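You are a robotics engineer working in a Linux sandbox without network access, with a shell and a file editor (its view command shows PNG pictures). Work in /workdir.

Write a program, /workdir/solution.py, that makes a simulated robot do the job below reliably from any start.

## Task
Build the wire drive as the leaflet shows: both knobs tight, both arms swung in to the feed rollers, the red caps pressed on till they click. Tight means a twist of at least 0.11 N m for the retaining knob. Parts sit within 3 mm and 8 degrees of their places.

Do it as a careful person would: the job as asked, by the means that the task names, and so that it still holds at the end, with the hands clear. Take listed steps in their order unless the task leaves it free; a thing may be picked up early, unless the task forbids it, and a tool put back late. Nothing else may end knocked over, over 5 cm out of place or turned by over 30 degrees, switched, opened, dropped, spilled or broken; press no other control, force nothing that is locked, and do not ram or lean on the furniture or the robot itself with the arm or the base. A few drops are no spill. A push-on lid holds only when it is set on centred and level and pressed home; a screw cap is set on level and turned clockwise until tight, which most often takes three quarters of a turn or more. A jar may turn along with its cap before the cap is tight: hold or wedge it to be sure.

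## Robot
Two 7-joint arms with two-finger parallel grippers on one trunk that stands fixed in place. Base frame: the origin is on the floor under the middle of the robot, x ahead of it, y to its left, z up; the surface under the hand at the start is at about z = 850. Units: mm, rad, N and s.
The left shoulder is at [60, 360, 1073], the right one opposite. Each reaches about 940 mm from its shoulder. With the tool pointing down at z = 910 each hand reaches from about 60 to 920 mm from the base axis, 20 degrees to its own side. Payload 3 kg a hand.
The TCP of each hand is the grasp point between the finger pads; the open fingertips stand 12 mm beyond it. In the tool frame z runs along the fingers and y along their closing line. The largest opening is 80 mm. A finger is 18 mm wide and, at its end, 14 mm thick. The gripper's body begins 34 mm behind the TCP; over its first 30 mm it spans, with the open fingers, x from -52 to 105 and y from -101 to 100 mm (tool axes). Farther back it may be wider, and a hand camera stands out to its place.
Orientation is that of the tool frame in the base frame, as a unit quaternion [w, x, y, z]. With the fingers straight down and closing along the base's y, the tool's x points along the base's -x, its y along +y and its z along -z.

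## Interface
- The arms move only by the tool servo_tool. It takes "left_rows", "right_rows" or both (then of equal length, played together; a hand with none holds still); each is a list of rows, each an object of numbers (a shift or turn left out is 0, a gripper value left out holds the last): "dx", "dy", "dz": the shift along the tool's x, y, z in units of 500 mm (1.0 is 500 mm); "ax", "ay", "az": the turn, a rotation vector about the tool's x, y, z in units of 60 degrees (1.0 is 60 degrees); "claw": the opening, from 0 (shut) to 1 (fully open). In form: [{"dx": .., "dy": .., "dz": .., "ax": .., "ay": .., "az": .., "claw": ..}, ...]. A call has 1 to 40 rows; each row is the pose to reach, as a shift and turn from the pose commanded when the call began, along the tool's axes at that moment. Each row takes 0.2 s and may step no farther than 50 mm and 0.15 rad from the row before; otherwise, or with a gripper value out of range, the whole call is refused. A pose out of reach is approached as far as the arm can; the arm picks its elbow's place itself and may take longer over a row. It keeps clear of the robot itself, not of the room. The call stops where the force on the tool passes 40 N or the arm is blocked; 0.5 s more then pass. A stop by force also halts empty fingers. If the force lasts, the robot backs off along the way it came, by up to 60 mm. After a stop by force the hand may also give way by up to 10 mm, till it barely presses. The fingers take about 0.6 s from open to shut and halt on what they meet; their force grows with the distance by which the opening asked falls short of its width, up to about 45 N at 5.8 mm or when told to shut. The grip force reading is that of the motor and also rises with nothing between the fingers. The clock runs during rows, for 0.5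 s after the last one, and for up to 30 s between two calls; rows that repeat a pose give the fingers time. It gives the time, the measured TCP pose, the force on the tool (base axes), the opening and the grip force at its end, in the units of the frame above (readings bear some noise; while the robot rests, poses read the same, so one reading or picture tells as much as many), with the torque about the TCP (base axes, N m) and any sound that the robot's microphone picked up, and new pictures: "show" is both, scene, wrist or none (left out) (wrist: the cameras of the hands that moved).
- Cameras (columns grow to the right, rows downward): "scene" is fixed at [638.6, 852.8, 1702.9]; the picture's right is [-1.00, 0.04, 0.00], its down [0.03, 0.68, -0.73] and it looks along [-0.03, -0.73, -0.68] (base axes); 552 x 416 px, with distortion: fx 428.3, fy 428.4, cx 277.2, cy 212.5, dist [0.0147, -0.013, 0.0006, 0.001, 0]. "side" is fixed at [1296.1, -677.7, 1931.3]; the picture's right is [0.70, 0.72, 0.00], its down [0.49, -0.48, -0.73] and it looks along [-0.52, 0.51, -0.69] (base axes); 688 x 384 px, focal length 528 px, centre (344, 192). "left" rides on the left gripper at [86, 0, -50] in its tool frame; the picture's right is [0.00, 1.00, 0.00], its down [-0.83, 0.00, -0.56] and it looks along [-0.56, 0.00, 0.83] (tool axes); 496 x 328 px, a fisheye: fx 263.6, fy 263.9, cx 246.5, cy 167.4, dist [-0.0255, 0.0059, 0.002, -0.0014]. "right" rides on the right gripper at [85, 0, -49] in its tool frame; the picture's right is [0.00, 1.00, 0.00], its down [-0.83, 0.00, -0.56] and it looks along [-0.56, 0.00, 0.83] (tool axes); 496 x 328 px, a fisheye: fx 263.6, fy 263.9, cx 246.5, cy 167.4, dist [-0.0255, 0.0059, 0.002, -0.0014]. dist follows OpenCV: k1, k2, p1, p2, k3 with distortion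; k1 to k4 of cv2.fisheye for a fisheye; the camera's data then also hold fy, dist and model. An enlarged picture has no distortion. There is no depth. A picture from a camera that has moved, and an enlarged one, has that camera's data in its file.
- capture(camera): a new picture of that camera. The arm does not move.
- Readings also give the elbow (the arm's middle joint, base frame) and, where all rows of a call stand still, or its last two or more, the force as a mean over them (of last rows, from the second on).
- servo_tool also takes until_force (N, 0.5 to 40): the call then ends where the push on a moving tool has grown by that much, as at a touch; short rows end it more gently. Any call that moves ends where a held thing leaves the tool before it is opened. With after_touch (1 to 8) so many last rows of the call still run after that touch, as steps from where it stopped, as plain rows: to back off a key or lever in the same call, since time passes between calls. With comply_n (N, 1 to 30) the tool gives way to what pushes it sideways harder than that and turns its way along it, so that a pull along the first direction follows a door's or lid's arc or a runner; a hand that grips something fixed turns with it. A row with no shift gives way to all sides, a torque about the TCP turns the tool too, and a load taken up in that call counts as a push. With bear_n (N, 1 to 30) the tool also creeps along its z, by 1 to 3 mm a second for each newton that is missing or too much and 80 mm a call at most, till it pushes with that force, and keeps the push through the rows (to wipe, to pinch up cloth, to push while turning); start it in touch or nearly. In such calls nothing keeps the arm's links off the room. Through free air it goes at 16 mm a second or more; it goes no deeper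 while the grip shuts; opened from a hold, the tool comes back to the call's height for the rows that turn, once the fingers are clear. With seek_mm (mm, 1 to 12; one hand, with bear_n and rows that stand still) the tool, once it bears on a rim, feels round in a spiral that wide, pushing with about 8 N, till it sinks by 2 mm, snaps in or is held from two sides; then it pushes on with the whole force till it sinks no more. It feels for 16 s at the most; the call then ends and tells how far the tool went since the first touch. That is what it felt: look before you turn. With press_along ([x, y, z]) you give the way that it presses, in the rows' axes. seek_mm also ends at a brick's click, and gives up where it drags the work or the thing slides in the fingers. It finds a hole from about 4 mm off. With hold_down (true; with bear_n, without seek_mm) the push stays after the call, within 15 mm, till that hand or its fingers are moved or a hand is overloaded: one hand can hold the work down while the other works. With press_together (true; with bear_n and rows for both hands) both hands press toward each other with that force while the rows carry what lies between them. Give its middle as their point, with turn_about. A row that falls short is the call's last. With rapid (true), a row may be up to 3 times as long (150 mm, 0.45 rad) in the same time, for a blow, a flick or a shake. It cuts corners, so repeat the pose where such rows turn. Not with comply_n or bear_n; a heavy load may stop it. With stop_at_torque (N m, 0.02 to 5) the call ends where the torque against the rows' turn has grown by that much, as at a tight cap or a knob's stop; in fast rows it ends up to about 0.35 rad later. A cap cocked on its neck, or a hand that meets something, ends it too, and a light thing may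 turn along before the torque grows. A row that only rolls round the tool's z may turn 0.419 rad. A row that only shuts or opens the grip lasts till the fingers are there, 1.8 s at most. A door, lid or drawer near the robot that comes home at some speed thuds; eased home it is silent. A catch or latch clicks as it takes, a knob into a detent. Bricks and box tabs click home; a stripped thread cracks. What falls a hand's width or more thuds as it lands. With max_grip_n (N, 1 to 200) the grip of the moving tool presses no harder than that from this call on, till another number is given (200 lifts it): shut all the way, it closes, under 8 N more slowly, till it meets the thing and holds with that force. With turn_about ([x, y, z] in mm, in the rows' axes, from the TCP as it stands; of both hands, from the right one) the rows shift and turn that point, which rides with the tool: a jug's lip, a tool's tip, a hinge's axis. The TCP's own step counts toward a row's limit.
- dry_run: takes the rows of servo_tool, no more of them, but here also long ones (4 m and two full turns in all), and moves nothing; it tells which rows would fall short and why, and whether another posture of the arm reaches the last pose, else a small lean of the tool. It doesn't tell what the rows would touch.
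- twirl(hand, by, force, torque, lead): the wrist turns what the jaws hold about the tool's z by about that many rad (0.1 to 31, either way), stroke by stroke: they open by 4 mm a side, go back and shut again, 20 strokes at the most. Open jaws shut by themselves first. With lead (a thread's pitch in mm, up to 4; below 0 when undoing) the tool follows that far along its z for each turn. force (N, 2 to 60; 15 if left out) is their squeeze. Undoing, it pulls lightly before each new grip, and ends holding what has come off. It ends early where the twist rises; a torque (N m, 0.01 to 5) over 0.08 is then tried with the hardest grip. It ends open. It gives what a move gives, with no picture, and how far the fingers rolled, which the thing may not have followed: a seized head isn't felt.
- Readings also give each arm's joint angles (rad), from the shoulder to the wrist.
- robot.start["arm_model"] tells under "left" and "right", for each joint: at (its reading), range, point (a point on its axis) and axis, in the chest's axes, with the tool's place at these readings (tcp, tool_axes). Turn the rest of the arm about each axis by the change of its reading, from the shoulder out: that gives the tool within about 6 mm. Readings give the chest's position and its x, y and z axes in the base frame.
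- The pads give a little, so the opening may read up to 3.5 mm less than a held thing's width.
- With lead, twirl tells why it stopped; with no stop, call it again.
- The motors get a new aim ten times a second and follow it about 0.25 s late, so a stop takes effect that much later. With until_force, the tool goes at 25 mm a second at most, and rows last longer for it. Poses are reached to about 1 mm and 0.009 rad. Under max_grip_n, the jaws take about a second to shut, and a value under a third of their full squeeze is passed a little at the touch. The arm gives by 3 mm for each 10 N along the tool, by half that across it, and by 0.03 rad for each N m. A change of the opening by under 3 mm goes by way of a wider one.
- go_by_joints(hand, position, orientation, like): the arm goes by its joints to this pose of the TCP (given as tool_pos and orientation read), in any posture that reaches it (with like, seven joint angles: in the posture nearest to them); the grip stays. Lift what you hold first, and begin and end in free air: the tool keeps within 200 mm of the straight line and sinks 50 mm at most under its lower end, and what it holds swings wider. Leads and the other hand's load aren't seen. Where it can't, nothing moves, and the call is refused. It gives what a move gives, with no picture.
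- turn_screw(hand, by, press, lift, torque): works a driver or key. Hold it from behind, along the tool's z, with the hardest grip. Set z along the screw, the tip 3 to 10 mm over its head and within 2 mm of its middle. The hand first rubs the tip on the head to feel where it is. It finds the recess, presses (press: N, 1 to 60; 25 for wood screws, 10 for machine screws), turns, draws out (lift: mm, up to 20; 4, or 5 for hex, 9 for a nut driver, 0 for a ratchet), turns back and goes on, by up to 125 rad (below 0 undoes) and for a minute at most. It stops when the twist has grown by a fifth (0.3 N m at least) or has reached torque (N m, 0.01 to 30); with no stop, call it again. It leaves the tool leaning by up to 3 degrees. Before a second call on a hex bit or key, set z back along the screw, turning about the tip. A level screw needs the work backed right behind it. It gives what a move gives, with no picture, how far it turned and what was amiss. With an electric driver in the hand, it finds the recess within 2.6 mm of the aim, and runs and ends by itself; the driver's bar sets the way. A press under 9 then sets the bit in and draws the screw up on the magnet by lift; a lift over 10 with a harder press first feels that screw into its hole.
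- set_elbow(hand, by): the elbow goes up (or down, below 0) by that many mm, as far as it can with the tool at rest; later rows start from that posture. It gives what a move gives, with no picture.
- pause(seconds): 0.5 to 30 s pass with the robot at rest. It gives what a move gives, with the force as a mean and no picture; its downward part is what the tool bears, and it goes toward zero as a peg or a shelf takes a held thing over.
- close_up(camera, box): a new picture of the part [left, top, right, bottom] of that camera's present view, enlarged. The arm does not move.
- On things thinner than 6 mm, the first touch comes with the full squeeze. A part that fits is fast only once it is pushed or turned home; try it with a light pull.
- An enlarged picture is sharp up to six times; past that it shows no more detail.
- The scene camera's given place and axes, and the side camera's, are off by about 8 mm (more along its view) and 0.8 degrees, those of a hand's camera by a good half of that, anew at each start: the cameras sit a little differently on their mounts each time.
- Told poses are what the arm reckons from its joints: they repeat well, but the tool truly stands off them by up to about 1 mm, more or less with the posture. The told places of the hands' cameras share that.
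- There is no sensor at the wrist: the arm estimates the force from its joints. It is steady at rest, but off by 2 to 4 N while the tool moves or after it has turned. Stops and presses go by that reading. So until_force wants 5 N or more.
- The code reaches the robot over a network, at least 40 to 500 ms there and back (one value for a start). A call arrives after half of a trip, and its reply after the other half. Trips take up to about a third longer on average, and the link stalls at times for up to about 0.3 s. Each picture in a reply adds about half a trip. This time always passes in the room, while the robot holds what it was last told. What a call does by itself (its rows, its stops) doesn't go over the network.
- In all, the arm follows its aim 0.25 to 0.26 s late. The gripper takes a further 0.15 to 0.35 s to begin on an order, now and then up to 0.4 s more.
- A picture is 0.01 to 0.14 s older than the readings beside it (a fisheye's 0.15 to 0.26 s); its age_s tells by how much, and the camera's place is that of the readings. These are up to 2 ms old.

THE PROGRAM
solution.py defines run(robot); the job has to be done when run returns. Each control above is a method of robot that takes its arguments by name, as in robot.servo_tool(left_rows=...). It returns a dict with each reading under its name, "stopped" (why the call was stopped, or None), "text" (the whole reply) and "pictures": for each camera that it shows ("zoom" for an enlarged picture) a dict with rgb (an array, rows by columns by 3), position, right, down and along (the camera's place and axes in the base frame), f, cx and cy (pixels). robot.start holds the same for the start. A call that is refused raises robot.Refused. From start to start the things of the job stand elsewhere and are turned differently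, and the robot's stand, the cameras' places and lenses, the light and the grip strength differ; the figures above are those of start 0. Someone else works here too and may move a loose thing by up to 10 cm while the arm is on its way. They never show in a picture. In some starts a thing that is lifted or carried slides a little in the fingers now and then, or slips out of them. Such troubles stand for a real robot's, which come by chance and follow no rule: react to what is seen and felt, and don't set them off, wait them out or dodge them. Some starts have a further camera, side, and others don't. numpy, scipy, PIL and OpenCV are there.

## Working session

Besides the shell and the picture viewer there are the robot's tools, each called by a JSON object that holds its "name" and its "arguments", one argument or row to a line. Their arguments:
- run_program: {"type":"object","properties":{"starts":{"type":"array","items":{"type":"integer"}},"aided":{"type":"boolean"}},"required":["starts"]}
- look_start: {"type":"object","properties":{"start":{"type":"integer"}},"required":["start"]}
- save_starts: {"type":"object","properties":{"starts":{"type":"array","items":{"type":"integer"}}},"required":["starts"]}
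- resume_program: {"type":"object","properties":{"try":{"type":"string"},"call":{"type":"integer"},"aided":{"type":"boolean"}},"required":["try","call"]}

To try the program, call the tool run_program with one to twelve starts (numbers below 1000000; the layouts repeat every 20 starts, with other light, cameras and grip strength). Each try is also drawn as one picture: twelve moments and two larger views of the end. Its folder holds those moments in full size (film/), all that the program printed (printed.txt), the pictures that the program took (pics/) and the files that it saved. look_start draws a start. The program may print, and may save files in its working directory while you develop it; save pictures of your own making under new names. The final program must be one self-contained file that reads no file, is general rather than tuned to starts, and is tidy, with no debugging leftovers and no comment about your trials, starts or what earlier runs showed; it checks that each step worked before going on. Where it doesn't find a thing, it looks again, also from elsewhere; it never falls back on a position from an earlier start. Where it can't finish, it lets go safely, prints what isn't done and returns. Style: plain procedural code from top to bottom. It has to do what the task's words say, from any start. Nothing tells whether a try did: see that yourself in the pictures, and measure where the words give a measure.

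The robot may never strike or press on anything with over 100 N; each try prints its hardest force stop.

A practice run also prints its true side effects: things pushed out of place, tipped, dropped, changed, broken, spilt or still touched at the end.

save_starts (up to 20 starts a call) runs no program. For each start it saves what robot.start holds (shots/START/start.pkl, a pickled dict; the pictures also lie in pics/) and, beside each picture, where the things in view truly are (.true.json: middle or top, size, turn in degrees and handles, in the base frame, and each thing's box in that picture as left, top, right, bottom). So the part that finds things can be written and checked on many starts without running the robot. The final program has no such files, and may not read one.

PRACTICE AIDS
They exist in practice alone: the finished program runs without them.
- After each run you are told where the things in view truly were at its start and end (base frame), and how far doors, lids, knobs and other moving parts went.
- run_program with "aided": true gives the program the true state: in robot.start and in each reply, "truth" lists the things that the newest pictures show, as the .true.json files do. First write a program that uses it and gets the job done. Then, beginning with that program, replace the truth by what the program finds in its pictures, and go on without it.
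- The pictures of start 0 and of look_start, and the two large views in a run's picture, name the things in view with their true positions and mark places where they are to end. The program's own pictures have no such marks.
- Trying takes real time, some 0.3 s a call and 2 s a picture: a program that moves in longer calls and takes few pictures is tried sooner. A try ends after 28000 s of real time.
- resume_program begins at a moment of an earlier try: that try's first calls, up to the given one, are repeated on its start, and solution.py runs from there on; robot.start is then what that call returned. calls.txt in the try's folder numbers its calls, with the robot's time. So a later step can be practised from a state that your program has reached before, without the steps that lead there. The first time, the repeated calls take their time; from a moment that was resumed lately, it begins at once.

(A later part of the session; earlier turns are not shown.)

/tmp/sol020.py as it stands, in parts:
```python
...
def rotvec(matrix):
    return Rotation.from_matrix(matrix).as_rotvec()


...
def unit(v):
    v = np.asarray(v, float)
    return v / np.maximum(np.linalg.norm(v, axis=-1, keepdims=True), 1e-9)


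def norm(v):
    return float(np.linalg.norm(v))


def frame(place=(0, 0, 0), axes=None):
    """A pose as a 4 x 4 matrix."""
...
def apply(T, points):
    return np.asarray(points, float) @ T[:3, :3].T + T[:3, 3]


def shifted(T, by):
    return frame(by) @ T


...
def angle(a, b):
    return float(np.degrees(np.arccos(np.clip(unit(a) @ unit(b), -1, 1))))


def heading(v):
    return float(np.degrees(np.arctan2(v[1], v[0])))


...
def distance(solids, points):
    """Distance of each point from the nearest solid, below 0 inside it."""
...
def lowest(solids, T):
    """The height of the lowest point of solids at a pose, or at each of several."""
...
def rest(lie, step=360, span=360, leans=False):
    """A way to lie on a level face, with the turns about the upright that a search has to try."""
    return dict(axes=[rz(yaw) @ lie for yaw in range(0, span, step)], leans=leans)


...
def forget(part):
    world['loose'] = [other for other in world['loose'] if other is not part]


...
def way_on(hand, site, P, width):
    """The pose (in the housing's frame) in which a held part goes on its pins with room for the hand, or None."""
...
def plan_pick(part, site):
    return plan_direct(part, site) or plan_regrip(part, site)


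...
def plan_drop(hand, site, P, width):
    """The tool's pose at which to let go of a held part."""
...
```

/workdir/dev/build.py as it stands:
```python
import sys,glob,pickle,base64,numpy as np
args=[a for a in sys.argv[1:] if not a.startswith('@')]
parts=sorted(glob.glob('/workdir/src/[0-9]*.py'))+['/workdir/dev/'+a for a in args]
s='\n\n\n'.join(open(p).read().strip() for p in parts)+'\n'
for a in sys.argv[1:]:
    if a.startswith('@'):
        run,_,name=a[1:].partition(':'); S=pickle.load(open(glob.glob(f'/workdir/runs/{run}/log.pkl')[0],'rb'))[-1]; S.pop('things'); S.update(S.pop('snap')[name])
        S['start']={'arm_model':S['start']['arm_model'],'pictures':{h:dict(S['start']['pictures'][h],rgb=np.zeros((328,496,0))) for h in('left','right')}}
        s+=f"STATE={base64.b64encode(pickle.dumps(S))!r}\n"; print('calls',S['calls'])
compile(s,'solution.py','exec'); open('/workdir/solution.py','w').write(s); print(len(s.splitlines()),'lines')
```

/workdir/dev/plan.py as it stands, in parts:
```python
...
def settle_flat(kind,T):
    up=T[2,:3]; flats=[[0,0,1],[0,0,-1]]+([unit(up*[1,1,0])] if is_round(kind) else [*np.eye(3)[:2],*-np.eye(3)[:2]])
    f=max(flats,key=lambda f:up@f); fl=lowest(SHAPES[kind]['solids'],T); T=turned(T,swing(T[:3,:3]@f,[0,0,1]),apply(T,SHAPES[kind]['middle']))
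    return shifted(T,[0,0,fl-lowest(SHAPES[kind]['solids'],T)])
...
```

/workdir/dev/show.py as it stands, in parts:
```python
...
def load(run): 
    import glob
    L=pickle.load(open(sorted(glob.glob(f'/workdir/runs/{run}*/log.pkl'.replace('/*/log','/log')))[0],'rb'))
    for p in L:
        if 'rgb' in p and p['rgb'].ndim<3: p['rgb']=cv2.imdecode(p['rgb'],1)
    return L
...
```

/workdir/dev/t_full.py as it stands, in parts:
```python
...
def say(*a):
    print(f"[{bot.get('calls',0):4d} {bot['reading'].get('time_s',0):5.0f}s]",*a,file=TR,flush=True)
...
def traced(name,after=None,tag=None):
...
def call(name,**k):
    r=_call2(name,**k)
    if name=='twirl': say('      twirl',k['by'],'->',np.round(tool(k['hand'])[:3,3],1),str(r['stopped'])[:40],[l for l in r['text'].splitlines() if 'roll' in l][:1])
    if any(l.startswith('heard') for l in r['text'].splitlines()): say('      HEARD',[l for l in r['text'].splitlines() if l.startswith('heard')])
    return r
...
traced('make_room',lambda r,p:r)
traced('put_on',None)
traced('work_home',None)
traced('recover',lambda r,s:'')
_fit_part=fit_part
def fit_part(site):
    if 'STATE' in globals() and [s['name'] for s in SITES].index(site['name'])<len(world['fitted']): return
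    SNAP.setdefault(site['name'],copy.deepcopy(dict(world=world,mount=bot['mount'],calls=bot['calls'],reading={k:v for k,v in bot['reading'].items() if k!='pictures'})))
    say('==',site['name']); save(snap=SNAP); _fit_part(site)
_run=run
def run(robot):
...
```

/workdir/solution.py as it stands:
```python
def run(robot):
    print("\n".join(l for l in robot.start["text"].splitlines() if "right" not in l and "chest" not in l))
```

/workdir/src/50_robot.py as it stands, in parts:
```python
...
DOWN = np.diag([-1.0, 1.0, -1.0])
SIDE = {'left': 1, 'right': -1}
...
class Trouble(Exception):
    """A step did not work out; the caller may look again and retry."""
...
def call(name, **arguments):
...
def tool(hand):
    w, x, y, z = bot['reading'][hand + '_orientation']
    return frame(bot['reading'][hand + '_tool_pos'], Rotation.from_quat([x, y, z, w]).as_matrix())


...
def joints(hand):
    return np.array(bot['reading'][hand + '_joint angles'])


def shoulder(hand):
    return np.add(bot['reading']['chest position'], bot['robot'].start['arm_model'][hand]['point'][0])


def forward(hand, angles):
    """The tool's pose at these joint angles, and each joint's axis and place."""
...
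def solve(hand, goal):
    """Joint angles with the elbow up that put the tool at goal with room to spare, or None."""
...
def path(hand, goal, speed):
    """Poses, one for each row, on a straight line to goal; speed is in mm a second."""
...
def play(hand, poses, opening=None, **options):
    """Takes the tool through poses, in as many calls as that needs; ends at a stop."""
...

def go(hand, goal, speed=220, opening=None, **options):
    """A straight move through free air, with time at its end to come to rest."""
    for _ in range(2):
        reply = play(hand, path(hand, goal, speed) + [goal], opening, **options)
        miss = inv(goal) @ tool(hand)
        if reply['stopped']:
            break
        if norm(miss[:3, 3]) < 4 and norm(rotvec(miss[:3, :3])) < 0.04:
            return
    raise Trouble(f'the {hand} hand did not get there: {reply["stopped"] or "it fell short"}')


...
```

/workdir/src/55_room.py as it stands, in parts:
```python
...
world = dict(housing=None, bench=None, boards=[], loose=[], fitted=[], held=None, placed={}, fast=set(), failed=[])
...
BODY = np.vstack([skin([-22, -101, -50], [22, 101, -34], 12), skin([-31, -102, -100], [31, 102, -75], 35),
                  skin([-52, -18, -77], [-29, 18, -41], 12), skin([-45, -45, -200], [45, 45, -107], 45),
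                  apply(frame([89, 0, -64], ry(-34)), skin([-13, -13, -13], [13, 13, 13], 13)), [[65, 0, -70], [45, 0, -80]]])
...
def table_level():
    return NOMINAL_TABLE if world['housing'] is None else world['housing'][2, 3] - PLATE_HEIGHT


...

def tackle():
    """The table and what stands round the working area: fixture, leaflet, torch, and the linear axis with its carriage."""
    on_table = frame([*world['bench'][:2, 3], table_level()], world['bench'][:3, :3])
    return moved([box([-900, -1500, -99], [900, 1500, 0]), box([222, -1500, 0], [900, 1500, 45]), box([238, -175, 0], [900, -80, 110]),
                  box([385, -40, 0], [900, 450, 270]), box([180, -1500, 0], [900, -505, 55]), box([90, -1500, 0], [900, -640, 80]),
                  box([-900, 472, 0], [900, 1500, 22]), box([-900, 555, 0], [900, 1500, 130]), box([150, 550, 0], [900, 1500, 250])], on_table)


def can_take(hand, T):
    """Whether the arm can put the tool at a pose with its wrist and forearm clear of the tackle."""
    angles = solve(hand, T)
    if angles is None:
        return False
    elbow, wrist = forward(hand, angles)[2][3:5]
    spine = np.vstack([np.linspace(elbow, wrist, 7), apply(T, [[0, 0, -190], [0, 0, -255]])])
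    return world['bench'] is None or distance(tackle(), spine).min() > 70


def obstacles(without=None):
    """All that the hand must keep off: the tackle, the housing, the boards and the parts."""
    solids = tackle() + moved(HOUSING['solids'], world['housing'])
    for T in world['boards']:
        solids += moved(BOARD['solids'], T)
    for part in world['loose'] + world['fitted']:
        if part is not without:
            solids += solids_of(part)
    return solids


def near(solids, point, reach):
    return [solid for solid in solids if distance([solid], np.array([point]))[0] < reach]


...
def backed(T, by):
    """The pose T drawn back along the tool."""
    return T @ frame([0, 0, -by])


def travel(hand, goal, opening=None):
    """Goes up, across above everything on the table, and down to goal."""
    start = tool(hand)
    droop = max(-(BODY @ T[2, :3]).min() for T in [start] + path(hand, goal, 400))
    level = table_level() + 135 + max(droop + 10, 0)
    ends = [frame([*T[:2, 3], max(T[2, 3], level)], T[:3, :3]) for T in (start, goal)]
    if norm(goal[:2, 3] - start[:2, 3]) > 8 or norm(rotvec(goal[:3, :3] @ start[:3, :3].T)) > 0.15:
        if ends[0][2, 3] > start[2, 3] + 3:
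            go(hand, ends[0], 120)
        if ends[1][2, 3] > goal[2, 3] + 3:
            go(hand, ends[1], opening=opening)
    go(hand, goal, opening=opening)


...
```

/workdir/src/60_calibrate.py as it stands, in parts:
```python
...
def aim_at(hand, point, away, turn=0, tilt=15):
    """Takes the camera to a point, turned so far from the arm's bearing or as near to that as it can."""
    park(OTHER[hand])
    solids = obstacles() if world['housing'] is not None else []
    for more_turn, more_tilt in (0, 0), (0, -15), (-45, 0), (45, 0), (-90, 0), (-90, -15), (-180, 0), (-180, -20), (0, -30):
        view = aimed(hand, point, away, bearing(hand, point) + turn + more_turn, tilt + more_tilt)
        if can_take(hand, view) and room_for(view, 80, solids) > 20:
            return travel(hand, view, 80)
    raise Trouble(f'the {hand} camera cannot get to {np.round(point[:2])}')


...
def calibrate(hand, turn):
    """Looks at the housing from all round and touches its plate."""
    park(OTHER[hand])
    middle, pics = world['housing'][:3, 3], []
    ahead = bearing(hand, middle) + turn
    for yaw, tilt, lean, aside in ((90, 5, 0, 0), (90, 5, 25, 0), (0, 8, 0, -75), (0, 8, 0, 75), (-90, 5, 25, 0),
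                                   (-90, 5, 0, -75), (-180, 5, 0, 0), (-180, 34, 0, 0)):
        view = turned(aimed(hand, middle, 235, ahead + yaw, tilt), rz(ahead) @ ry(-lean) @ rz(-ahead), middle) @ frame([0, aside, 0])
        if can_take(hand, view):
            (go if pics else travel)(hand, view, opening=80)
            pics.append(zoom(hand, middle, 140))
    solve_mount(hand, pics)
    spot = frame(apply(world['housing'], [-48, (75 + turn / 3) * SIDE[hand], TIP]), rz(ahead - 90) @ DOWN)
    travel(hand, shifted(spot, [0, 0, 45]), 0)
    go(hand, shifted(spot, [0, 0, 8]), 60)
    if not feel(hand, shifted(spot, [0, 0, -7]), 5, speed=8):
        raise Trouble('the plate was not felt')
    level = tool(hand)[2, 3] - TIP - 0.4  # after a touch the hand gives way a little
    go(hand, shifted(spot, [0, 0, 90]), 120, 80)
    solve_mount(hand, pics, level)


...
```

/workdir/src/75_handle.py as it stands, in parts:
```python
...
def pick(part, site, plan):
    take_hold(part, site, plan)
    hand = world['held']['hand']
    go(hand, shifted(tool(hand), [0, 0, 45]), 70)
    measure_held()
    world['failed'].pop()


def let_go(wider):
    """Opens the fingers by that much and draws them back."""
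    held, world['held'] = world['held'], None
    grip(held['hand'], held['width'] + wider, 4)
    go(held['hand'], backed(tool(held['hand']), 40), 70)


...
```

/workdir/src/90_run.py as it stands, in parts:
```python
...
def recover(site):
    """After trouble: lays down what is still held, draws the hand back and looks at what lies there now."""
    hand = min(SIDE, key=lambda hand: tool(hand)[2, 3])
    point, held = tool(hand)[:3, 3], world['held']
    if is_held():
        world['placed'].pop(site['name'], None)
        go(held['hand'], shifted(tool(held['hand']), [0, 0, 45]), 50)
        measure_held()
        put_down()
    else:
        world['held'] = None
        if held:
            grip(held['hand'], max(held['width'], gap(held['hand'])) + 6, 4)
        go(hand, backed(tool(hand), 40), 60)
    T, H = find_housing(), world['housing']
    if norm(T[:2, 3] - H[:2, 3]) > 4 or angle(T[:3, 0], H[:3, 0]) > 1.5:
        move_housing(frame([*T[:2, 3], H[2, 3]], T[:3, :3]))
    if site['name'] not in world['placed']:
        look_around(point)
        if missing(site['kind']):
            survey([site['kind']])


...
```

```bash
cd /workdir && cp -r src bak/src_1330 && python3 - <<'E'
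import re
def sub(f,a,b):
    s=open(f).read(); assert s.count(a)==1,(f,a,s.count(a)); open(f,'w').write(s.replace(a,b))
f='src/50_robot.py'
sub(f,'''def go(hand, goal, speed=220, opening=None, **options):
    """A straight move through free air, with time at its end to come to rest."""
    for _ in range(2):
        reply = play(hand, path(hand, goal, speed) + [goal], opening, **options)
        miss = inv(goal) @ tool(hand)
        if reply['stopped']:
            break
        if norm(miss[:3, 3]) < 4 and norm(rotvec(miss[:3, :3])) < 0.04:
            return
    raise Trouble(f'the {hand} hand did not get there: {reply["stopped"] or "it fell short"}')
''','''def make_for(hand, goal, speed=220, opening=None):
    """A straight move through free air, with time at its end to come to rest; tells whether the arm got that far."""
    for _ in range(2):
        reply = play(hand, path(hand, goal, speed) + [goal], opening)
        if reply['stopped']:
            raise Trouble(reply['stopped'])
        miss = inv(goal) @ tool(hand)
        if norm(miss[:3, 3]) < 4 and norm(rotvec(miss[:3, :3])) < 0.04:
            return True
    return False


def go(hand, goal, speed=220, opening=None):
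    if not make_for(hand, goal, speed, opening):
        raise Trouble(f'the {hand} hand fell short of {np.round(goal[:3, 3])}')
''')
f='src/55_room.py'
s=open(f).read()
a=s.index('def tackle():'); b=s.index('def obstacles(')
s=s[:a]+'''def tackle():
    """The table and what stands round the working area, as blocks: from x, to x, from y, to y, height."""
    table = [(-900, 900, -1500, 1500, 0)]
    fixture = [(200, 900, -202, 80, 16), (222, 900, -25, 70, 45), (238, 900, -175, -75, 110)]
    leaflet = [(385, 900, -40, 450, 270)]
    torch = [(180, 275, -1500, -492, 55), (135, 900, -1500, -575, 60), (90, 900, -1500, -690, 90)]
    linear_axis = [(-46, 30, 480, 1500, 15), (280, 900, 480, 1500, 15), (-900, 900, 555, 1500, 130), (150, 900, 550, 1500, 250)]
    on_table = frame([*world['bench'][:2, 3], table_level()], world['bench'][:3, :3])
    return [box([x0, y0, -99], [x1, y1, height], on_table) for x0, x1, y0, y1, height in table + fixture + leaflet + torch + linear_axis]


'''+s[b:]
a=s.index('def near(')
s=s[:a]+'''def can_take(hand, T):
    """Whether the arm can put the tool at a pose with its wrist and forearm clear of everything."""
    angles = solve(hand, T)
    if angles is None or world['bench'] is None:
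        return angles is not None
    _, axes, places = forward(hand, angles)
    forearm = np.linspace(places[3], places[4], 7)
    spine = np.vstack([forearm, forearm[4:] + 70 * axes[5], places[4] + 85 * axes[5], apply(T, [[0, 0, -190], [0, 0, -255]])])
    return distance(obstacles() if spine[:, 2].min() < table_level() + 170 else tackle(), spine).min() > 70


'''+s[a:]
a=s.index('def travel(')
s=s[:a]+'''def raised(hand, T, height):
    """The pose T, at least that high over the table, and drawn toward the shoulder if the arm asks for that."""
    T = shifted(T, [0, 0, max(table_level() + height - T[2, 3], 0)])
    inward = unit((shoulder(hand) - T[:3, 3]) * [1, 1, 0])
    return next((shifted(T, by * inward) for by in range(0, 130, 20) if solve(hand, shifted(T, by * inward)) is not None), T)


def unwind(hand, goal):
    """Goes by the joints to high above goal, into the posture that the plans reckon with."""
    make_for(hand, raised(hand, tool(hand), 290), 120)
    goal = raised(hand, goal, 290)
    angles = solve(hand, goal)
    if angles is not None:
        x, y, z, w = Rotation.from_matrix(goal[:3, :3]).as_quat().tolist()
        reply = call('go_by_joints', hand=hand, position=goal[:3, 3].tolist(), orientation=[w, x, y, z], like=angles.tolist())
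        if reply['stopped']:
            raise Trouble(reply['stopped'])


def travel(hand, goal, opening=None):
    """Goes up, across above everything on the table, and down to goal."""
    start = tool(hand)
    if norm(goal[:2, 3] - start[:2, 3]) > 8 or norm(rotvec(goal[:3, :3] @ start[:3, :3].T)) > 0.15:
        droop = max(-(BODY @ T[2, :3]).min() for T in [start] + path(hand, goal, 400))
        up, across = (raised(hand, T, 135 + max(droop + 10, 0)) for T in (start, goal))
        there = (up[2, 3] < start[2, 3] + 3 or make_for(hand, up, 120)) and make_for(hand, across, opening=opening)
        angles = solve(hand, across)
        if not there or angles is not None and np.abs(joints(hand) - angles).max() > 1:
            unwind(hand, goal)
        elif norm(across[:3, 3] - goal[:3, 3]) < 0.1:
            return
    go(hand, goal, opening=opening)


def park(hand):
    """Takes a hand out of the other's way."""
    home = frame([350, 560 * SIDE[hand], 1220], rz(20 * SIDE[hand]) @ DOWN)
    if norm(tool(hand)[:3, 3] - home[:3, 3]) > 20:
        travel(hand, home)
'''
open(f,'w').write(s)
f='src/60_calibrate.py'
sub(f,"(go if pics else travel)(hand, view, opening=80)","travel(hand, view, 80)")
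sub(f,"shifted(spot, [0, 0, 45]), 0)","shifted(spot, [0, 0, 45]), 5)")
f='src/90_run.py'
sub(f,"go(held['hand'], shifted(tool(held['hand']), [0, 0, 45]), 50)","make_for(held['hand'], shifted(tool(held['hand']), [0, 0, 45]), 50)")
sub(f,"go(hand, backed(tool(hand), 40), 60)","make_for(hand, backed(tool(hand), 40), 60)")
sub('src/75_handle.py',"go(held['hand'], backed(tool(held['hand']), 40), 70)","make_for(held['hand'], backed(tool(held['hand']), 40), 70)")
sub('src/75_handle.py',"go(hand, shifted(tool(hand), [0, 0, 45]), 70)","make_for(hand, shifted(tool(hand), [0, 0, 45]), 70)")
E
grep -n "go(" src/*.py | grep -v "^src/50\|^src/55"
```

```text
src/60_calibrate.py:86:    go(hand, shifted(spot, [0, 0, 8]), 60)
src/60_calibrate.py:90:    go(hand, shifted(spot, [0, 0, 90]), 120, 80)
src/75_handle.py:79:def let_go(wider):
src/75_handle.py:101:    let_go(10)
src/80_install.py:141:            return go(hand, backed(tool(hand), 40), 70)
src/80_install.py:156:    let_go(6)
src/90_run.py:85:            let_go(8)
```

```bash
cd /workdir && sed -i 's/, rz(20 \* SIDE\[hand\]) @ DOWN)/, DOWN)/' src/55_room.py && cat dev/plan.py dev/plan2.py dev/data.py; cat src/30_things.py
```

```text
exec(open('/workdir/dev/data.py').read())
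cv2.setNumThreads(1)
import os
def settle_flat(kind,T):
    up=T[2,:3]; flats=[[0,0,1],[0,0,-1]]+([unit(up*[1,1,0])] if is_round(kind) else [*np.eye(3)[:2],*-np.eye(3)[:2]])
    f=max(flats,key=lambda f:up@f); fl=lowest(SHAPES[kind]['solids'],T); T=turned(T,swing(T[:3,:3]@f,[0,0,1]),apply(T,SHAPES[kind]['middle']))
    return shifted(T,[0,0,fl-lowest(SHAPES[kind]['solids'],T)])
def one(s):
    L,th=setup(s); E=load(f'0??_start{s}/')[-1]; out=f'== {s}\n'; world['boards']=pickle.load(open(f'/tmp/det{s}.pkl','rb'))[1]; C={}
    class R: start=E['start']
    bot.update(robot=R,reading=dict(E['reading'])); world.update(held=None,failed=[])
    f=f'/tmp/parts{s}.pkl'
    if not os.path.exists(f):
        for p in L:
            if p['tag'].startswith('C '): C.setdefault((p['tag'][2:],tuple(p['point'].round(1))),[]).append(p)
        pickle.dump([settled(examine(k,pics,np.array(c),14),pics) for (k,c),pics in C.items()],open(f,'wb'))
    world['loose']=pickle.load(open(f,'rb'))
    for site in SITES:
        kind=site['kind']; place=apply(world['housing'],site['seat'][:3,3]*[1,3,1]); t0=time.time()
        part=min((p for p in world['loose'] if p['kind']==kind),key=lambda p:norm(middle_of(p)-place)); o=f" {site['name']:13}"
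        try:
          for n in range(5):
            plan=plan_pick(part,site)
            if plan is None: raise Trouble('no grip')
            hand,G,width,opening=plan; g=part['T']@G; forget(part); bot['reading'][hand+'_tool_pos']=g[:3,3]
            h=[h for h in SHAPES[kind]['holds'] if h['width']==width][0]
            o+=f" | t{angle(part['T'][:3,2],[0,0,1]):.0f} {hand[0]} lean{angle(g[:3,2],[0,0,-1])*np.sign(g[2,0]):.0f} w{width}+{opening-width}"
            P=inv(G); seat=way_on(hand,site,P,width) if angle(P[:3,2],[0,0,-1])<3 else None
            if seat is not None:
                o+=f" ON room {room_for(world['housing']@seat@G,width+7,obstacles()):.1f}"; world['fitted'].append(dict(kind=kind,T=world['housing']@site['seat'],merit=np.inf)); break
            d=plan_drop(hand,site,P,width); T=d@P
            o+=f" drop lean{angle(d[:3,2],[0,0,-1])*np.sign(d[2,0]):.0f} t{angle(T[:3,2],[0,0,1]):.0f} at{(T[:2,3]-world['housing'][:2,3]).round()}"
            part=dict(kind=kind,T=settle_flat(kind,T),merit=99); world['loose'].append(part)
        except Trouble as e: o+=f' TROUBLE {e}'
        if 'drop' in o or 'TROUBLE' in o or '-a' in sys.argv or 'lean0' not in o.replace('-','') or '+14' not in o: out+=o+f' {time.time()-t0:.0f}s\n'
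    return out
if __name__=='__main__':
    from multiprocessing import Pool
    for o in Pool(2).imap(one,[int(a) for a in sys.argv[1:] if a[0]!='-'] or STARTS): print(o,end='',flush=True)
# every heading of the parts that are not round, at several spots: does the plan end on the pins?
exec(open('/workdir/dev/plan.py').read().split('def one')[0])
def one(run):
    L=load(run+'/'); E=L[-1]; out=f'== {run}\n'
    class R: start=E['start']
    for name in 'inlet guide','first arm','second arm','middle guide':
        S=E['snap'][name]; site=[s for s in SITES if s['name']==name][0]; kind=site['kind']
        for y in -330,330:
            row=[]
            for yaw in range(0,360 if kind!='middle guide' else 180,30):
                bot.update(robot=R,reading=dict(S['reading'])); world.update(S['world']); world.update(held=None,failed=[],loose=[]); t0=time.time()
                part=dict(kind=kind,T=frame(apply(world['housing'],[20,y,-34]),rz(yaw)),merit=99); world['loose'].append(part); o=''
                try:
                  for n in range(4):
                    plan=plan_pick(part,site)
                    if plan is None: raise Trouble('no grip')
                    hand,G,width,opening=plan; g=part['T']@G; forget(part); bot['reading'][hand+'_tool_pos']=g[:3,3]; o+=hand[0]
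                    P=inv(G); seat=way_on(hand,site,P,width) if angle(P[:3,2],[0,0,-1])<3 else None
                    if seat is not None: break
                    T=plan_drop(hand,site,P,width)@P
                    part=dict(kind=kind,T=settle_flat(kind,T),merit=99); world['loose'].append(part)
                except Trouble as e: o+=f'!{e}'
                row.append(o+(f'({time.time()-t0:.0f})' if len(o)>1 else ''))
            out+=f'{name:13}{y:5} '+' '.join(row)+'\n'
    return out
from multiprocessing import Pool
for o in Pool(2).imap(one,sys.argv[1:]): print(o,end='',flush=True)
exec(open('/workdir/dev/lib.py').read())
np.set_printoptions(precision=2,suppress=True,linewidth=200)
NAMES={'inlet wire guide':'inlet guide','middle wire guide':'middle guide','drive pinion':'pinion','gear wheel':'gear','feed roller':'roller','retaining knob':'knob','pressure arm':'arm','pivot cap':'cap'}
STARTS=[61,66,68,69,70,71,73]
def setup(run):
    L=load(run if '_' in str(run) else f'0??_start{run}/'); E=L[-1]; world.update(E['world']); world.update(boards=[],loose=[],fitted=[],bench=world['housing']); bot.update(mount=E['mount'])
    th={}
    for p in L[:-1]:
        if p['tag'] in('A','B'):
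            for t in p['truth']:
                if 'size' in t and 'centre' in t and (t['name'] in NAMES or 'board' in t['name']): th[(t['name'],tuple(np.round(np.array(t['centre'])/4)))]=t
    return L[:-1],list(th.values())
# ---------------------------------------------------------------- the things of the job
# A part's frame has its origin in the middle of its foot, z up. The housing's has it in the middle of the plate's top.

def make_shape(edges, solids, rough=None, pattern=None, two_faced=False, **more):
    """edges are for the last fit, rough ones for the first, and the pattern is what a search looks for."""
    return dict(edges=np.vstack(edges), rough=np.vstack(rough or edges), pattern=np.vstack(pattern or rough or edges),
                solids=solids, two_faced=two_faced, **more)


def hold(width, z0, z1, aim, broad=0.0, T=np.eye(4)):
    """A place for the pads: they close along y of T, that far apart, on a patch from z0 to z1, aimed at a height."""
    patch = [[x, 0, z] for x in np.linspace(-broad, broad, 9 if broad else 1) for z in np.arange(z0 + 0.25, z1, 0.5)]
    return dict(T=T, width=width, aim=aim, patch=np.array(patch), height=z1 - z0, spins=range(0, 360, 180 if broad else 10))


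def rest(lie, step=360, span=360, leans=False):
    """A way to lie on a level face, with the turns about the upright that a search has to try."""
    return dict(axes=[rz(yaw) @ lie for yaw in range(0, span, step)], leans=leans)


def stud(x, y, radius, height, bevel):
    return lathe([(radius + 1, 0), (radius, 0), (radius, height - bevel), (radius - bevel, height), (0, height)],
                 frame([x, y, 0]), 1.0, hidden=(1,))


def drum(radius, z0, z1, T=np.eye(4)):
    return lathe([(0, z0), (radius, z0), (radius, z1), (0, z1)], T, 2.0)


def make_housing():
    edges = [block([-69.5, -119.5, -7.3], [69.5, 119.5, -0.7], 12.0), block([-11.8, -111.8, 0], [11.8, -86.2, 26.8], 6.0)]
    rough = [block([-70, -120, -8], [70, 120, 0], 6.0), block([-12, -112, 0], [12, -86, 27], 4.0)]
    solids = [box([-70, -120, -8], [70, 120, 0]), box([-62, -112, -50], [62, 112, -8]), box([-12, -112, 0], [12, -86, 27]),
              cylinder(17, 60, 96, frame([0, 50, -28], ry(90)))]
    for x, y in itertools.product((-60, 60), (-110, 110)):
        edges.append(lathe([(5, 0), (4.2, 0), (4.2, 0.5), (0, 0.5)], frame([x, y, 0]), 0.8))
        rough.append(ring(4.2, [x, y, 0], [0, 0, 1]))
    for pin in [(-35.9, 0, 5, 18, 1.2), (42, 82, 4, 31, 1.2), (42, -82, 4, 31, 1.2),
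                *((x, y, 2.5, 12, 0.9) for x in (-7, 7) for y in (0, 88))]:
        edges.append(stud(*pin))
        solids.append(cylinder(pin[2], 0, pin[3], frame([pin[0], pin[1], 0])))
    for y in (-36, 36):
        T = frame([-19, y, 0])
        edges.append(lathe([(6, 0), (5, 0), (5, 20.6), (4, 21.6), (3.95, 29.5), (3, 30.5), (0, 30.5)], T, 1.0, hidden=(1,)))
        solids += [cylinder(5, 0, 21, T), cylinder(4, 21, 30.5, T)]
    wire = frame([0, 0, 16], rx(-90))
    edges += [lathe([(0, -86), (4, -86), (4, -63), (2, -61), (0, -61)], wire, hidden=(1,)),
              lathe([(0, -134), (10, -134), (10, -112), (0, -112)], wire, hidden=(1, 2))]
    rough += edges[-2:]
    solids += [cylinder(4, -86, -61, wire), cylinder(10, -134, -112, wire)]
    return make_shape(edges, solids, rough)


def make_guide(x, tube):
    edges = [block([-x + 0.15, -12.85, 0.1], [x - 0.15, 12.85, 29.9]), seam(x, 13, 12.9), ring(1.6, [-x, 0, 16], [-1, 0, 0]),
             *(ring(2.9, [0, y, 0], [0, 0, -1]) for y in (-7, 7))]
    solids = [box([-x, -13, 0], [x, 13, 30])]
    holds = [hold(26, 0, 30, 19, 6)]
    if tube:
        holds.append(hold(38, 11, 21, 16, 4, frame([9, 0, 0], rz(90))))
        wire = frame([0, 0, 16], ry(90))
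        edges.append(lathe([(5, x), (4, x), (4, 26), (2, 28), (0, 28)], wire))
        solids.append(cylinder(4, x, 27, wire))
    else:
        holds.append(hold(16, 0, 30, 19, 6, frame(axes=rz(90))))
        edges.append(ring(1.6, [x, 0, 16], [1, 0, 0]))
    holds.append(hold(30, -13, 13, 0, 6, frame([0, 0, 15], rx(90))))
    period = 360 if tube else 180
    rests = [rest(lie, 10, period, True) for lie in (rx(0), rx(90), ry(-90))] + [rest(ry(54), 15)] * tube
    return make_shape(edges, solids, holds=holds, rests=rests, tips=14, middle=[0, 0, 15], period=period,
                      flips=[rx(180), ry(180), rz(180)], colour='blue' if tube else 'brass')


def make_pinion():
    more = [lathe([(11, 10), (10, 10), (9.9, 19.9), (0, 20)], hidden=(1,)), ring(5.3, [0, 0, 20], [0, 0, 1]), ring(5.25, [0, 0, 0], [0, 0, -1])]
    return make_shape([teeth(25, 17.25, 20.2, 0, 10, 1.36, 0.64)] + more, [cylinder(18.4, 0, 10), cylinder(10, 10, 20)],
                      more, [fringe(18.6, 10)] + more, holds=[hold(20, 10, 20, 15), hold(37, 0, 10, 5)], tips=11.2,
                      rests=[rest(rx(0), leans=True), rest(rx(180), leans=True), rest(rx(90), 10), rest(rx(130), 30)],
                      middle=[0, 0, 5], period=360 / 25, flips=[rx(180)], colour='grey')


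def make_gear():
    more = [ring(5.23, [0, 0, 10], [0, 0, 1]), ring(5.23, [0, 0, 0], [0, 0, -1])]
    return make_shape([teeth(28, 19.35, 22.2, 0, 10, 1.35, 0.63)] + more, [cylinder(20.5, 0, 10)],
                      more, [fringe(20.7, 10)] + more, holds=[hold(41, 0, 10, 5)], tips=1.8,
                      rests=[rest(rx(0), leans=True), rest(rx(90), 10, 180)], middle=[0, 0, 5], period=360 / 28, flips=[], colour='grey',
                      two_faced=True)


def wheel(z, T=np.eye(4)):
    return lathe([(0, z), (17.9, z), (18.5, z + 0.6), (18.5, z + 5), (17.5, z + 6), (18.5, z + 7), (18.5, z + 11.4),
                  (17.9, z + 12), (0, z + 12)], T, hidden=(4,))


def make_roller():
    more = [ring(5.25, [0, 0, 12], [0, 0, 1]), ring(5.25, [0, 0, 0], [0, 0, -1])]
    return make_shape([wheel(0)] + more, [cylinder(18.4, 0, 12)], [drum(18.4, 0.2, 11.8)] + more, holds=[hold(37, 0, 12, 6)], tips=2.2,
                      rests=[rest(rx(0), leans=True), rest(rx(90), 10, 180)], middle=[0, 0, 6], period=0, flips=[], colour='grey',
                      two_faced=True)


def make_knob():
    edges = lathe([(4.35, 8), (4.35, 0.6), (4.95, 0), (8.4, 0), (9, 0.6), (9, 5), (13.5, 5), (14, 5.5), (14, 10.5), (13.5, 11),
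                   (14, 11.5), (14, 17.5), (13.5, 18), (0, 18)], step=1.2, hidden=(9,))
    rough = lathe([(4.6, 8), (4.6, 0), (8.8, 0), (8.8, 5), (13.9, 5), (13.9, 11), (13.9, 18), (0, 18)])
    return make_shape([edges], [cylinder(8.9, 0, 5), cylinder(13.9, 5, 18)], [rough], holds=[hold(28, 5, 18, 11.5)], tips=9.5,
                      rests=[rest(rx(0), leans=True), rest(rx(180), leans=True), rest(rx(90), 10), rest(rx(45), 30)],
                      middle=[0, 0, 11.5], period=0, flips=[rx(180)], colour='grey')


def make_arm():
    end = frame([ARM_LENGTH, 0, 0])
    more = [lathe([(4.25, 8), (4.25, 0), (10.9, 0), (10.9, 22), (4.25, 22), (4.25, 8)]), block([0, -8.9, 0.1], [ARM_LENGTH, 8.9, 8.4]),
            lathe([(6, 22), (5, 22), (5, 23.4), (0, 23.4)], end)]
    solids = [cylinder(11, 0, 22), box([0, -9, 0], [ARM_LENGTH, 9, 8.5]), cylinder(18.4, 10, 22, end), cylinder(9, 0, 10, end),
              cylinder(5, 22, 23.5, end)]
    return make_shape([wheel(10, end)] + more, solids, [drum(18.4, 10, 22, end)] + more, holds=[hold(22, 0, 22, 12)], tips=10,
                      rests=[rest(rx(0), 6, leans=True)] + [rest(rx(roll), 8) for roll in (90, 180, -90)],
                      middle=[32, 0, 12], period=360, flips=[], colour='green')


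def make_cap():
    edges = lathe([(4.2, 8), (4.2, 0), (9.9, 0), (10, 8.3), (10, 14), (8, 16), (0, 16)], step=1.2)
    return make_shape([edges], [cylinder(9.9, 0, 14.4), cylinder(8.4, 14, 16)], holds=[hold(20, 0, 14, 8)], tips=3,
                      rests=[rest(rx(0), leans=True), rest(rx(180), leans=True), rest(rx(90), 10)],
                      middle=[0, 0, 8], period=0, flips=[rx(180)], colour='red')


ARM_LENGTH = 51.45
PLATE_HEIGHT = 50.0
PLATE_SIZE = np.array([140.0, 240.0])
BOARD_SIZE = np.array([200.0, 260.0, 16.0])
HOUSING = make_housing()
BOARD = make_shape([block([-99.5, -129.5, 0], [99.5, 129.5, 15.5], 6.0)], [box([-100, -130, 0], [100, 130, 16])])
SHAPES = {'inlet guide': make_guide(10, True), 'middle guide': make_guide(8, False), 'pinion': make_pinion(),
          'gear': make_gear(), 'roller': make_roller(), 'knob': make_knob(), 'arm': make_arm(), 'cap': make_cap()}


def make_site(name, kind, place, top, yaw=0.0):
    """Where a part goes, in the housing's frame, with the height of its pin's top and the edges seen round that pin."""
    edges, foot = HOUSING['edges'], frame([*place[:2], 0])
    marks = [edges[(np.linalg.norm(edges[:, :2] - place[:2], axis=1) < 11) & (edges[:, 2] > 0)]]
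    solids = list(HOUSING['solids'])
    if kind == 'knob':
        marks.append(wheel(10, foot))
        solids.append(cylinder(18.4, 0, 22, foot))
    if kind == 'cap':
        marks.append(lathe([(12, 9), (11, 9), (11, 21.4), (10.4, 22), (0, 22)], foot, 1.0, hidden=(1,)))
        solids.append(cylinder(10.9, 0, 22, foot))
    return dict(name=name, kind=kind, pin=tuple(place[:2]), seat=frame(place, rz(yaw)), rise=top - place[2],
                marks=make_shape(marks, solids, period=0))


ENDS = ('first', 1), ('second', -1)
SITES = [make_site('inlet guide', 'inlet guide', [0, 88, 0], 12, -90), make_site('middle guide', 'middle guide', [0, 0, 0], 12, -90),
         make_site('pinion', 'pinion', [-35.9, 0, 0], 18),
         *(make_site(f'{name} {kind}', kind, [-19, 36 * end, z], 30.5) for kind, z in (('gear', 0), ('roller', 10), ('knob', 22)) for name, end in ENDS),
         *(make_site(f'{name} arm', 'arm', [42, 82 * end, 0], 31, heading([-23, -46 * end])) for name, end in ENDS),
         *(make_site(f'{name} cap', 'cap', [42, 82 * end, 23], 31) for name, end in ENDS)]
```

```bash
cd /workdir && export OMP_NUM_THREADS=1 OPENBLAS_NUM_THREADS=1 && python3 - <<'E'
import json,glob,numpy as np
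out=[]
for f in sorted(glob.glob('/workdir/shots/*/pics/*scene.true.json')):
    d=json.load(open(f)); d=d if isinstance(d,list) else d.get('things',d)
    for t in d:
        if t['name']=='wire drive housing': out.append((f.split('/')[3],tuple(np.round(t.get('centre',t.get('middle'))).astype(int))))
print(out)
E
cat > dev/plan3.py <<'E'
# random places and rests: does the plan end on the pins?
exec(open('/workdir/dev/plan.py').read().split('def one')[0])
def one(job):
    run,seed=job; rng=np.random.default_rng(seed); E=load(run+'/')[-1]; out=''; n_ok=0
    class R: start=E['start']
    for _ in range(int(sys.argv[1])):
        site=SITES[rng.integers(len(SITES))]; kind=site['kind']; S=E['snap'][site['name']]; sh=SHAPES[kind]
        bot.update(robot=R,reading=dict(S['reading'])); world.update(S['world']); world.update(held=None,failed=[],loose=[]); t0=time.time()
        while True:
            rests=[r for r in sh['rests'] if min(abs(r['axes'][0][2,2]-v) for v in (-1,0,1))<0.01]; A=rests[rng.integers(len(rests))]['axes'][0]
            xy=np.array([rng.uniform(-240,170),rng.uniform(-540,540)]); T=frame(apply(world['bench'],[*xy,0]),rz(rng.uniform(0,360))@A)
            inside=max((BOARD_SIZE[:2]/2-np.abs(apply(inv(B),T[:3,3])[:2])).min() for B in world['boards'])
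            T=shifted(T,[0,0,table_level()+16*(inside>0)-lowest(sh['solids'],T)])
            if distance(obstacles(),apply(shifted(T,[0,0,1]),sh['edges'][:,:3])).min()>0.5 and (inside>25 or inside<0): break
        part=dict(kind=kind,T=T,merit=99); world['loose'].append(part); o=f"{run} {site['name']:13} at {xy.round()} {'board' if inside>0 else 'table'} up {T[2,:3].round(1)} yaw {heading(T[:3,0]):.0f}"; ok=False
        try:
          for n in range(5):
            plan=plan_pick(part,site)
            if plan is None: raise Trouble('no grip')
            hand,G,width,opening=plan; g=part['T']@G; forget(part); bot['reading'][hand+'_tool_pos']=g[:3,3]; o+=f" | {hand[0]} lean{angle(g[:3,2],[0,0,-1]):.0f}"
            P=inv(G); seat=way_on(hand,site,P,width) if angle(P[:3,2],[0,0,-1])<3 else None
            if seat is not None: ok=True; break
            T=plan_drop(hand,site,P,width)@P; o+=f" ->t{angle(T[:3,2],[0,0,1]):.0f}"
            part=dict(kind=kind,T=settle_flat(kind,T),merit=99); world['loose'].append(part)
        except Trouble as e: o+=f' !{e}'
        n_ok+=ok
        if not ok or n>2 or time.time()-t0>25: out+=o+f" {'ok' if ok else 'FAIL'} {time.time()-t0:.0f}s\n"
    return out+f'{run}: {n_ok} ok\n'
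from multiprocessing import Pool
for o in Pool(2).imap(one,[(r,i) for i,r in enumerate(sys.argv[2:])]): print(o,end='',flush=True)
E
timeout 570 python3 dev/plan3.py 40 020_start30 020_start33 020_start35 020_start28
```

```text
[('0', (np.int64(575), np.int64(10), np.int64(890))), ('1', (np.int64(575), np.int64(-90), np.int64(890))), ('10', (np.int64(675), np.int64(-40), np.int64(890))), ('12', (np.int64(675), np.int64(110), np.int64(890))), ('13', (np.int64(625), np.int64(10), np.int64(890))), ('14', (np.int64(675), np.int64(-90), np.int64(890))), ('16', (np.int64(575), np.int64(10), np.int64(890))), ('18', (np.int64(675), np.int64(-40), np.int64(890))), ('19', (np.int64(575), np.int64(60), np.int64(890))), ('2', (np.int64(625), np.int64(-40), np.int64(890))), ('3', (np.int64(625), np.int64(10), np.int64(890))), ('5', (np.int64(675), np.int64(10), np.int64(890))), ('6', (np.int64(675), np.int64(10), np.int64(890))), ('7', (np.int64(625), np.int64(10), np.int64(890))), ('8', (np.int64(675), np.int64(60), np.int64(890))), ('9', (np.int64(675), np.int64(-40), np.int64(890)))]
020_start30 pinion        at [143. 341.] table up [ 0.  0. -1.] yaw 1 | l lean36 ->t180 | l lean42 ->t171 | l lean42 ->t108 | l lean36 ->t6 | l lean0 ok 31s
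020_start30 second cap    at [ 82. -92.] table up [ 0.  0. -1.] yaw -96 | r lean18 ->t180 | r lean54 ->t96 | r lean30 ->t18 | r lean0 ok 17s
020_start30: 40 ok
020_start33 pinion        at [  31. -275.] board up [ 0.  0. -1.] yaw -83 | l lean36 ->t177 | r lean42 ->t99 | r lean60 ->t0 | r lean0 ok 25s
020_start33 second arm    at [ 67. -62.] table up [0. 1. 0.] yaw 75 !no grip FAIL 9s
020_start33 middle guide  at [ -10. -121.] table up [0. 1. 0.] yaw -75 !no grip FAIL 3s
020_start33: 38 ok
020_start35 first arm     at [-157.  415.] table up [0. 1. 0.] yaw -115 !no grip FAIL 2s
020_start35 first knob    at [100.  -2.] table up [ 0.  0. -1.] yaw -111 | l lean18 ->t180 | l lean42 ->t93 | l lean48 ->t9 | l lean0 ok 13s
020_start35 second arm    at [  74. -100.] table up [ 0.  0. -1.] yaw 71 !no grip FAIL 41s
020_start35 inlet guide   at [-216.  520.] table up [0. 1. 0.] yaw 161 !no grip FAIL 1s
020_start35 second arm    at [-222.  413.] table up [0. 1. 0.] yaw -159 !no grip FAIL 2s
020_start35 first roller  at [  1. 137.] table up [0. 1. 0.] yaw -111 !no grip FAIL 5s
020_start35 pinion        at [-140.   28.] table up [ 0.  0. -1.] yaw 153 | l lean30 ->t180 | l lean42 ->t108 | l lean42 ->t3 | l lean0 ok 22s
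020_start35: 35 ok
020_start28 first arm     at [ 96. -77.] table up [0. 0. 1.] yaw -87 | l lean0 ok 38s
020_start28 first arm     at [-171.  502.] table up [0. 1. 0.] yaw -135 !no grip FAIL 1s
020_start28 first arm     at [  39. -142.] table up [ 0. -1.  0.] yaw -148 !no grip FAIL 7s
020_start28 first arm     at [-131.  220.] table up [0. 1. 0.] yaw 111 !no grip FAIL 3s
020_start28 first cap     at [74. -5.] table up [ 0.  0. -1.] yaw -78 !no grip FAIL 24s
020_start28 first gear    at [ 156. -539.] table up [0. 0. 1.] yaw 123 !no grip FAIL 1s
020_start28: 35 ok
```

```bash
cd /workdir && python3 - <<'E'
f='dev/t_full.py'; s=open(f).read()
s=s.replace("traced('put_on',None)","""traced('put_on',None)
_unwind=unwind
def unwind(hand,goal):
    say('      UNWIND',hand,joints(hand),np.round(tool(hand)[:3,3]),'->',np.round(goal[:3,3])); _unwind(hand,goal)
_make_for=make_for
def make_for(hand,goal,*a,**k):
    r=_make_for(hand,goal,*a,**k)
    if not r: say('      SHORT',hand,joints(hand),np.round(tool(hand)[:3,3]),'->',np.round(goal[:3,3]),[l[-110:] for l in bot['reading']['text'].splitlines() if 'out of reach' in l])
    return r""")
s=s.replace("""    if any(l.startswith('heard')""","""    if any('leant' in l for l in r['text'].splitlines()): say('      LEANT',[l for l in r['text'].splitlines() if 'leant' in l])
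    if any(l.startswith('heard')""")
open(f,'w').write(s)
E
python3 dev/build.py hooks.py t_full.py
```

```text
2051 lines
```

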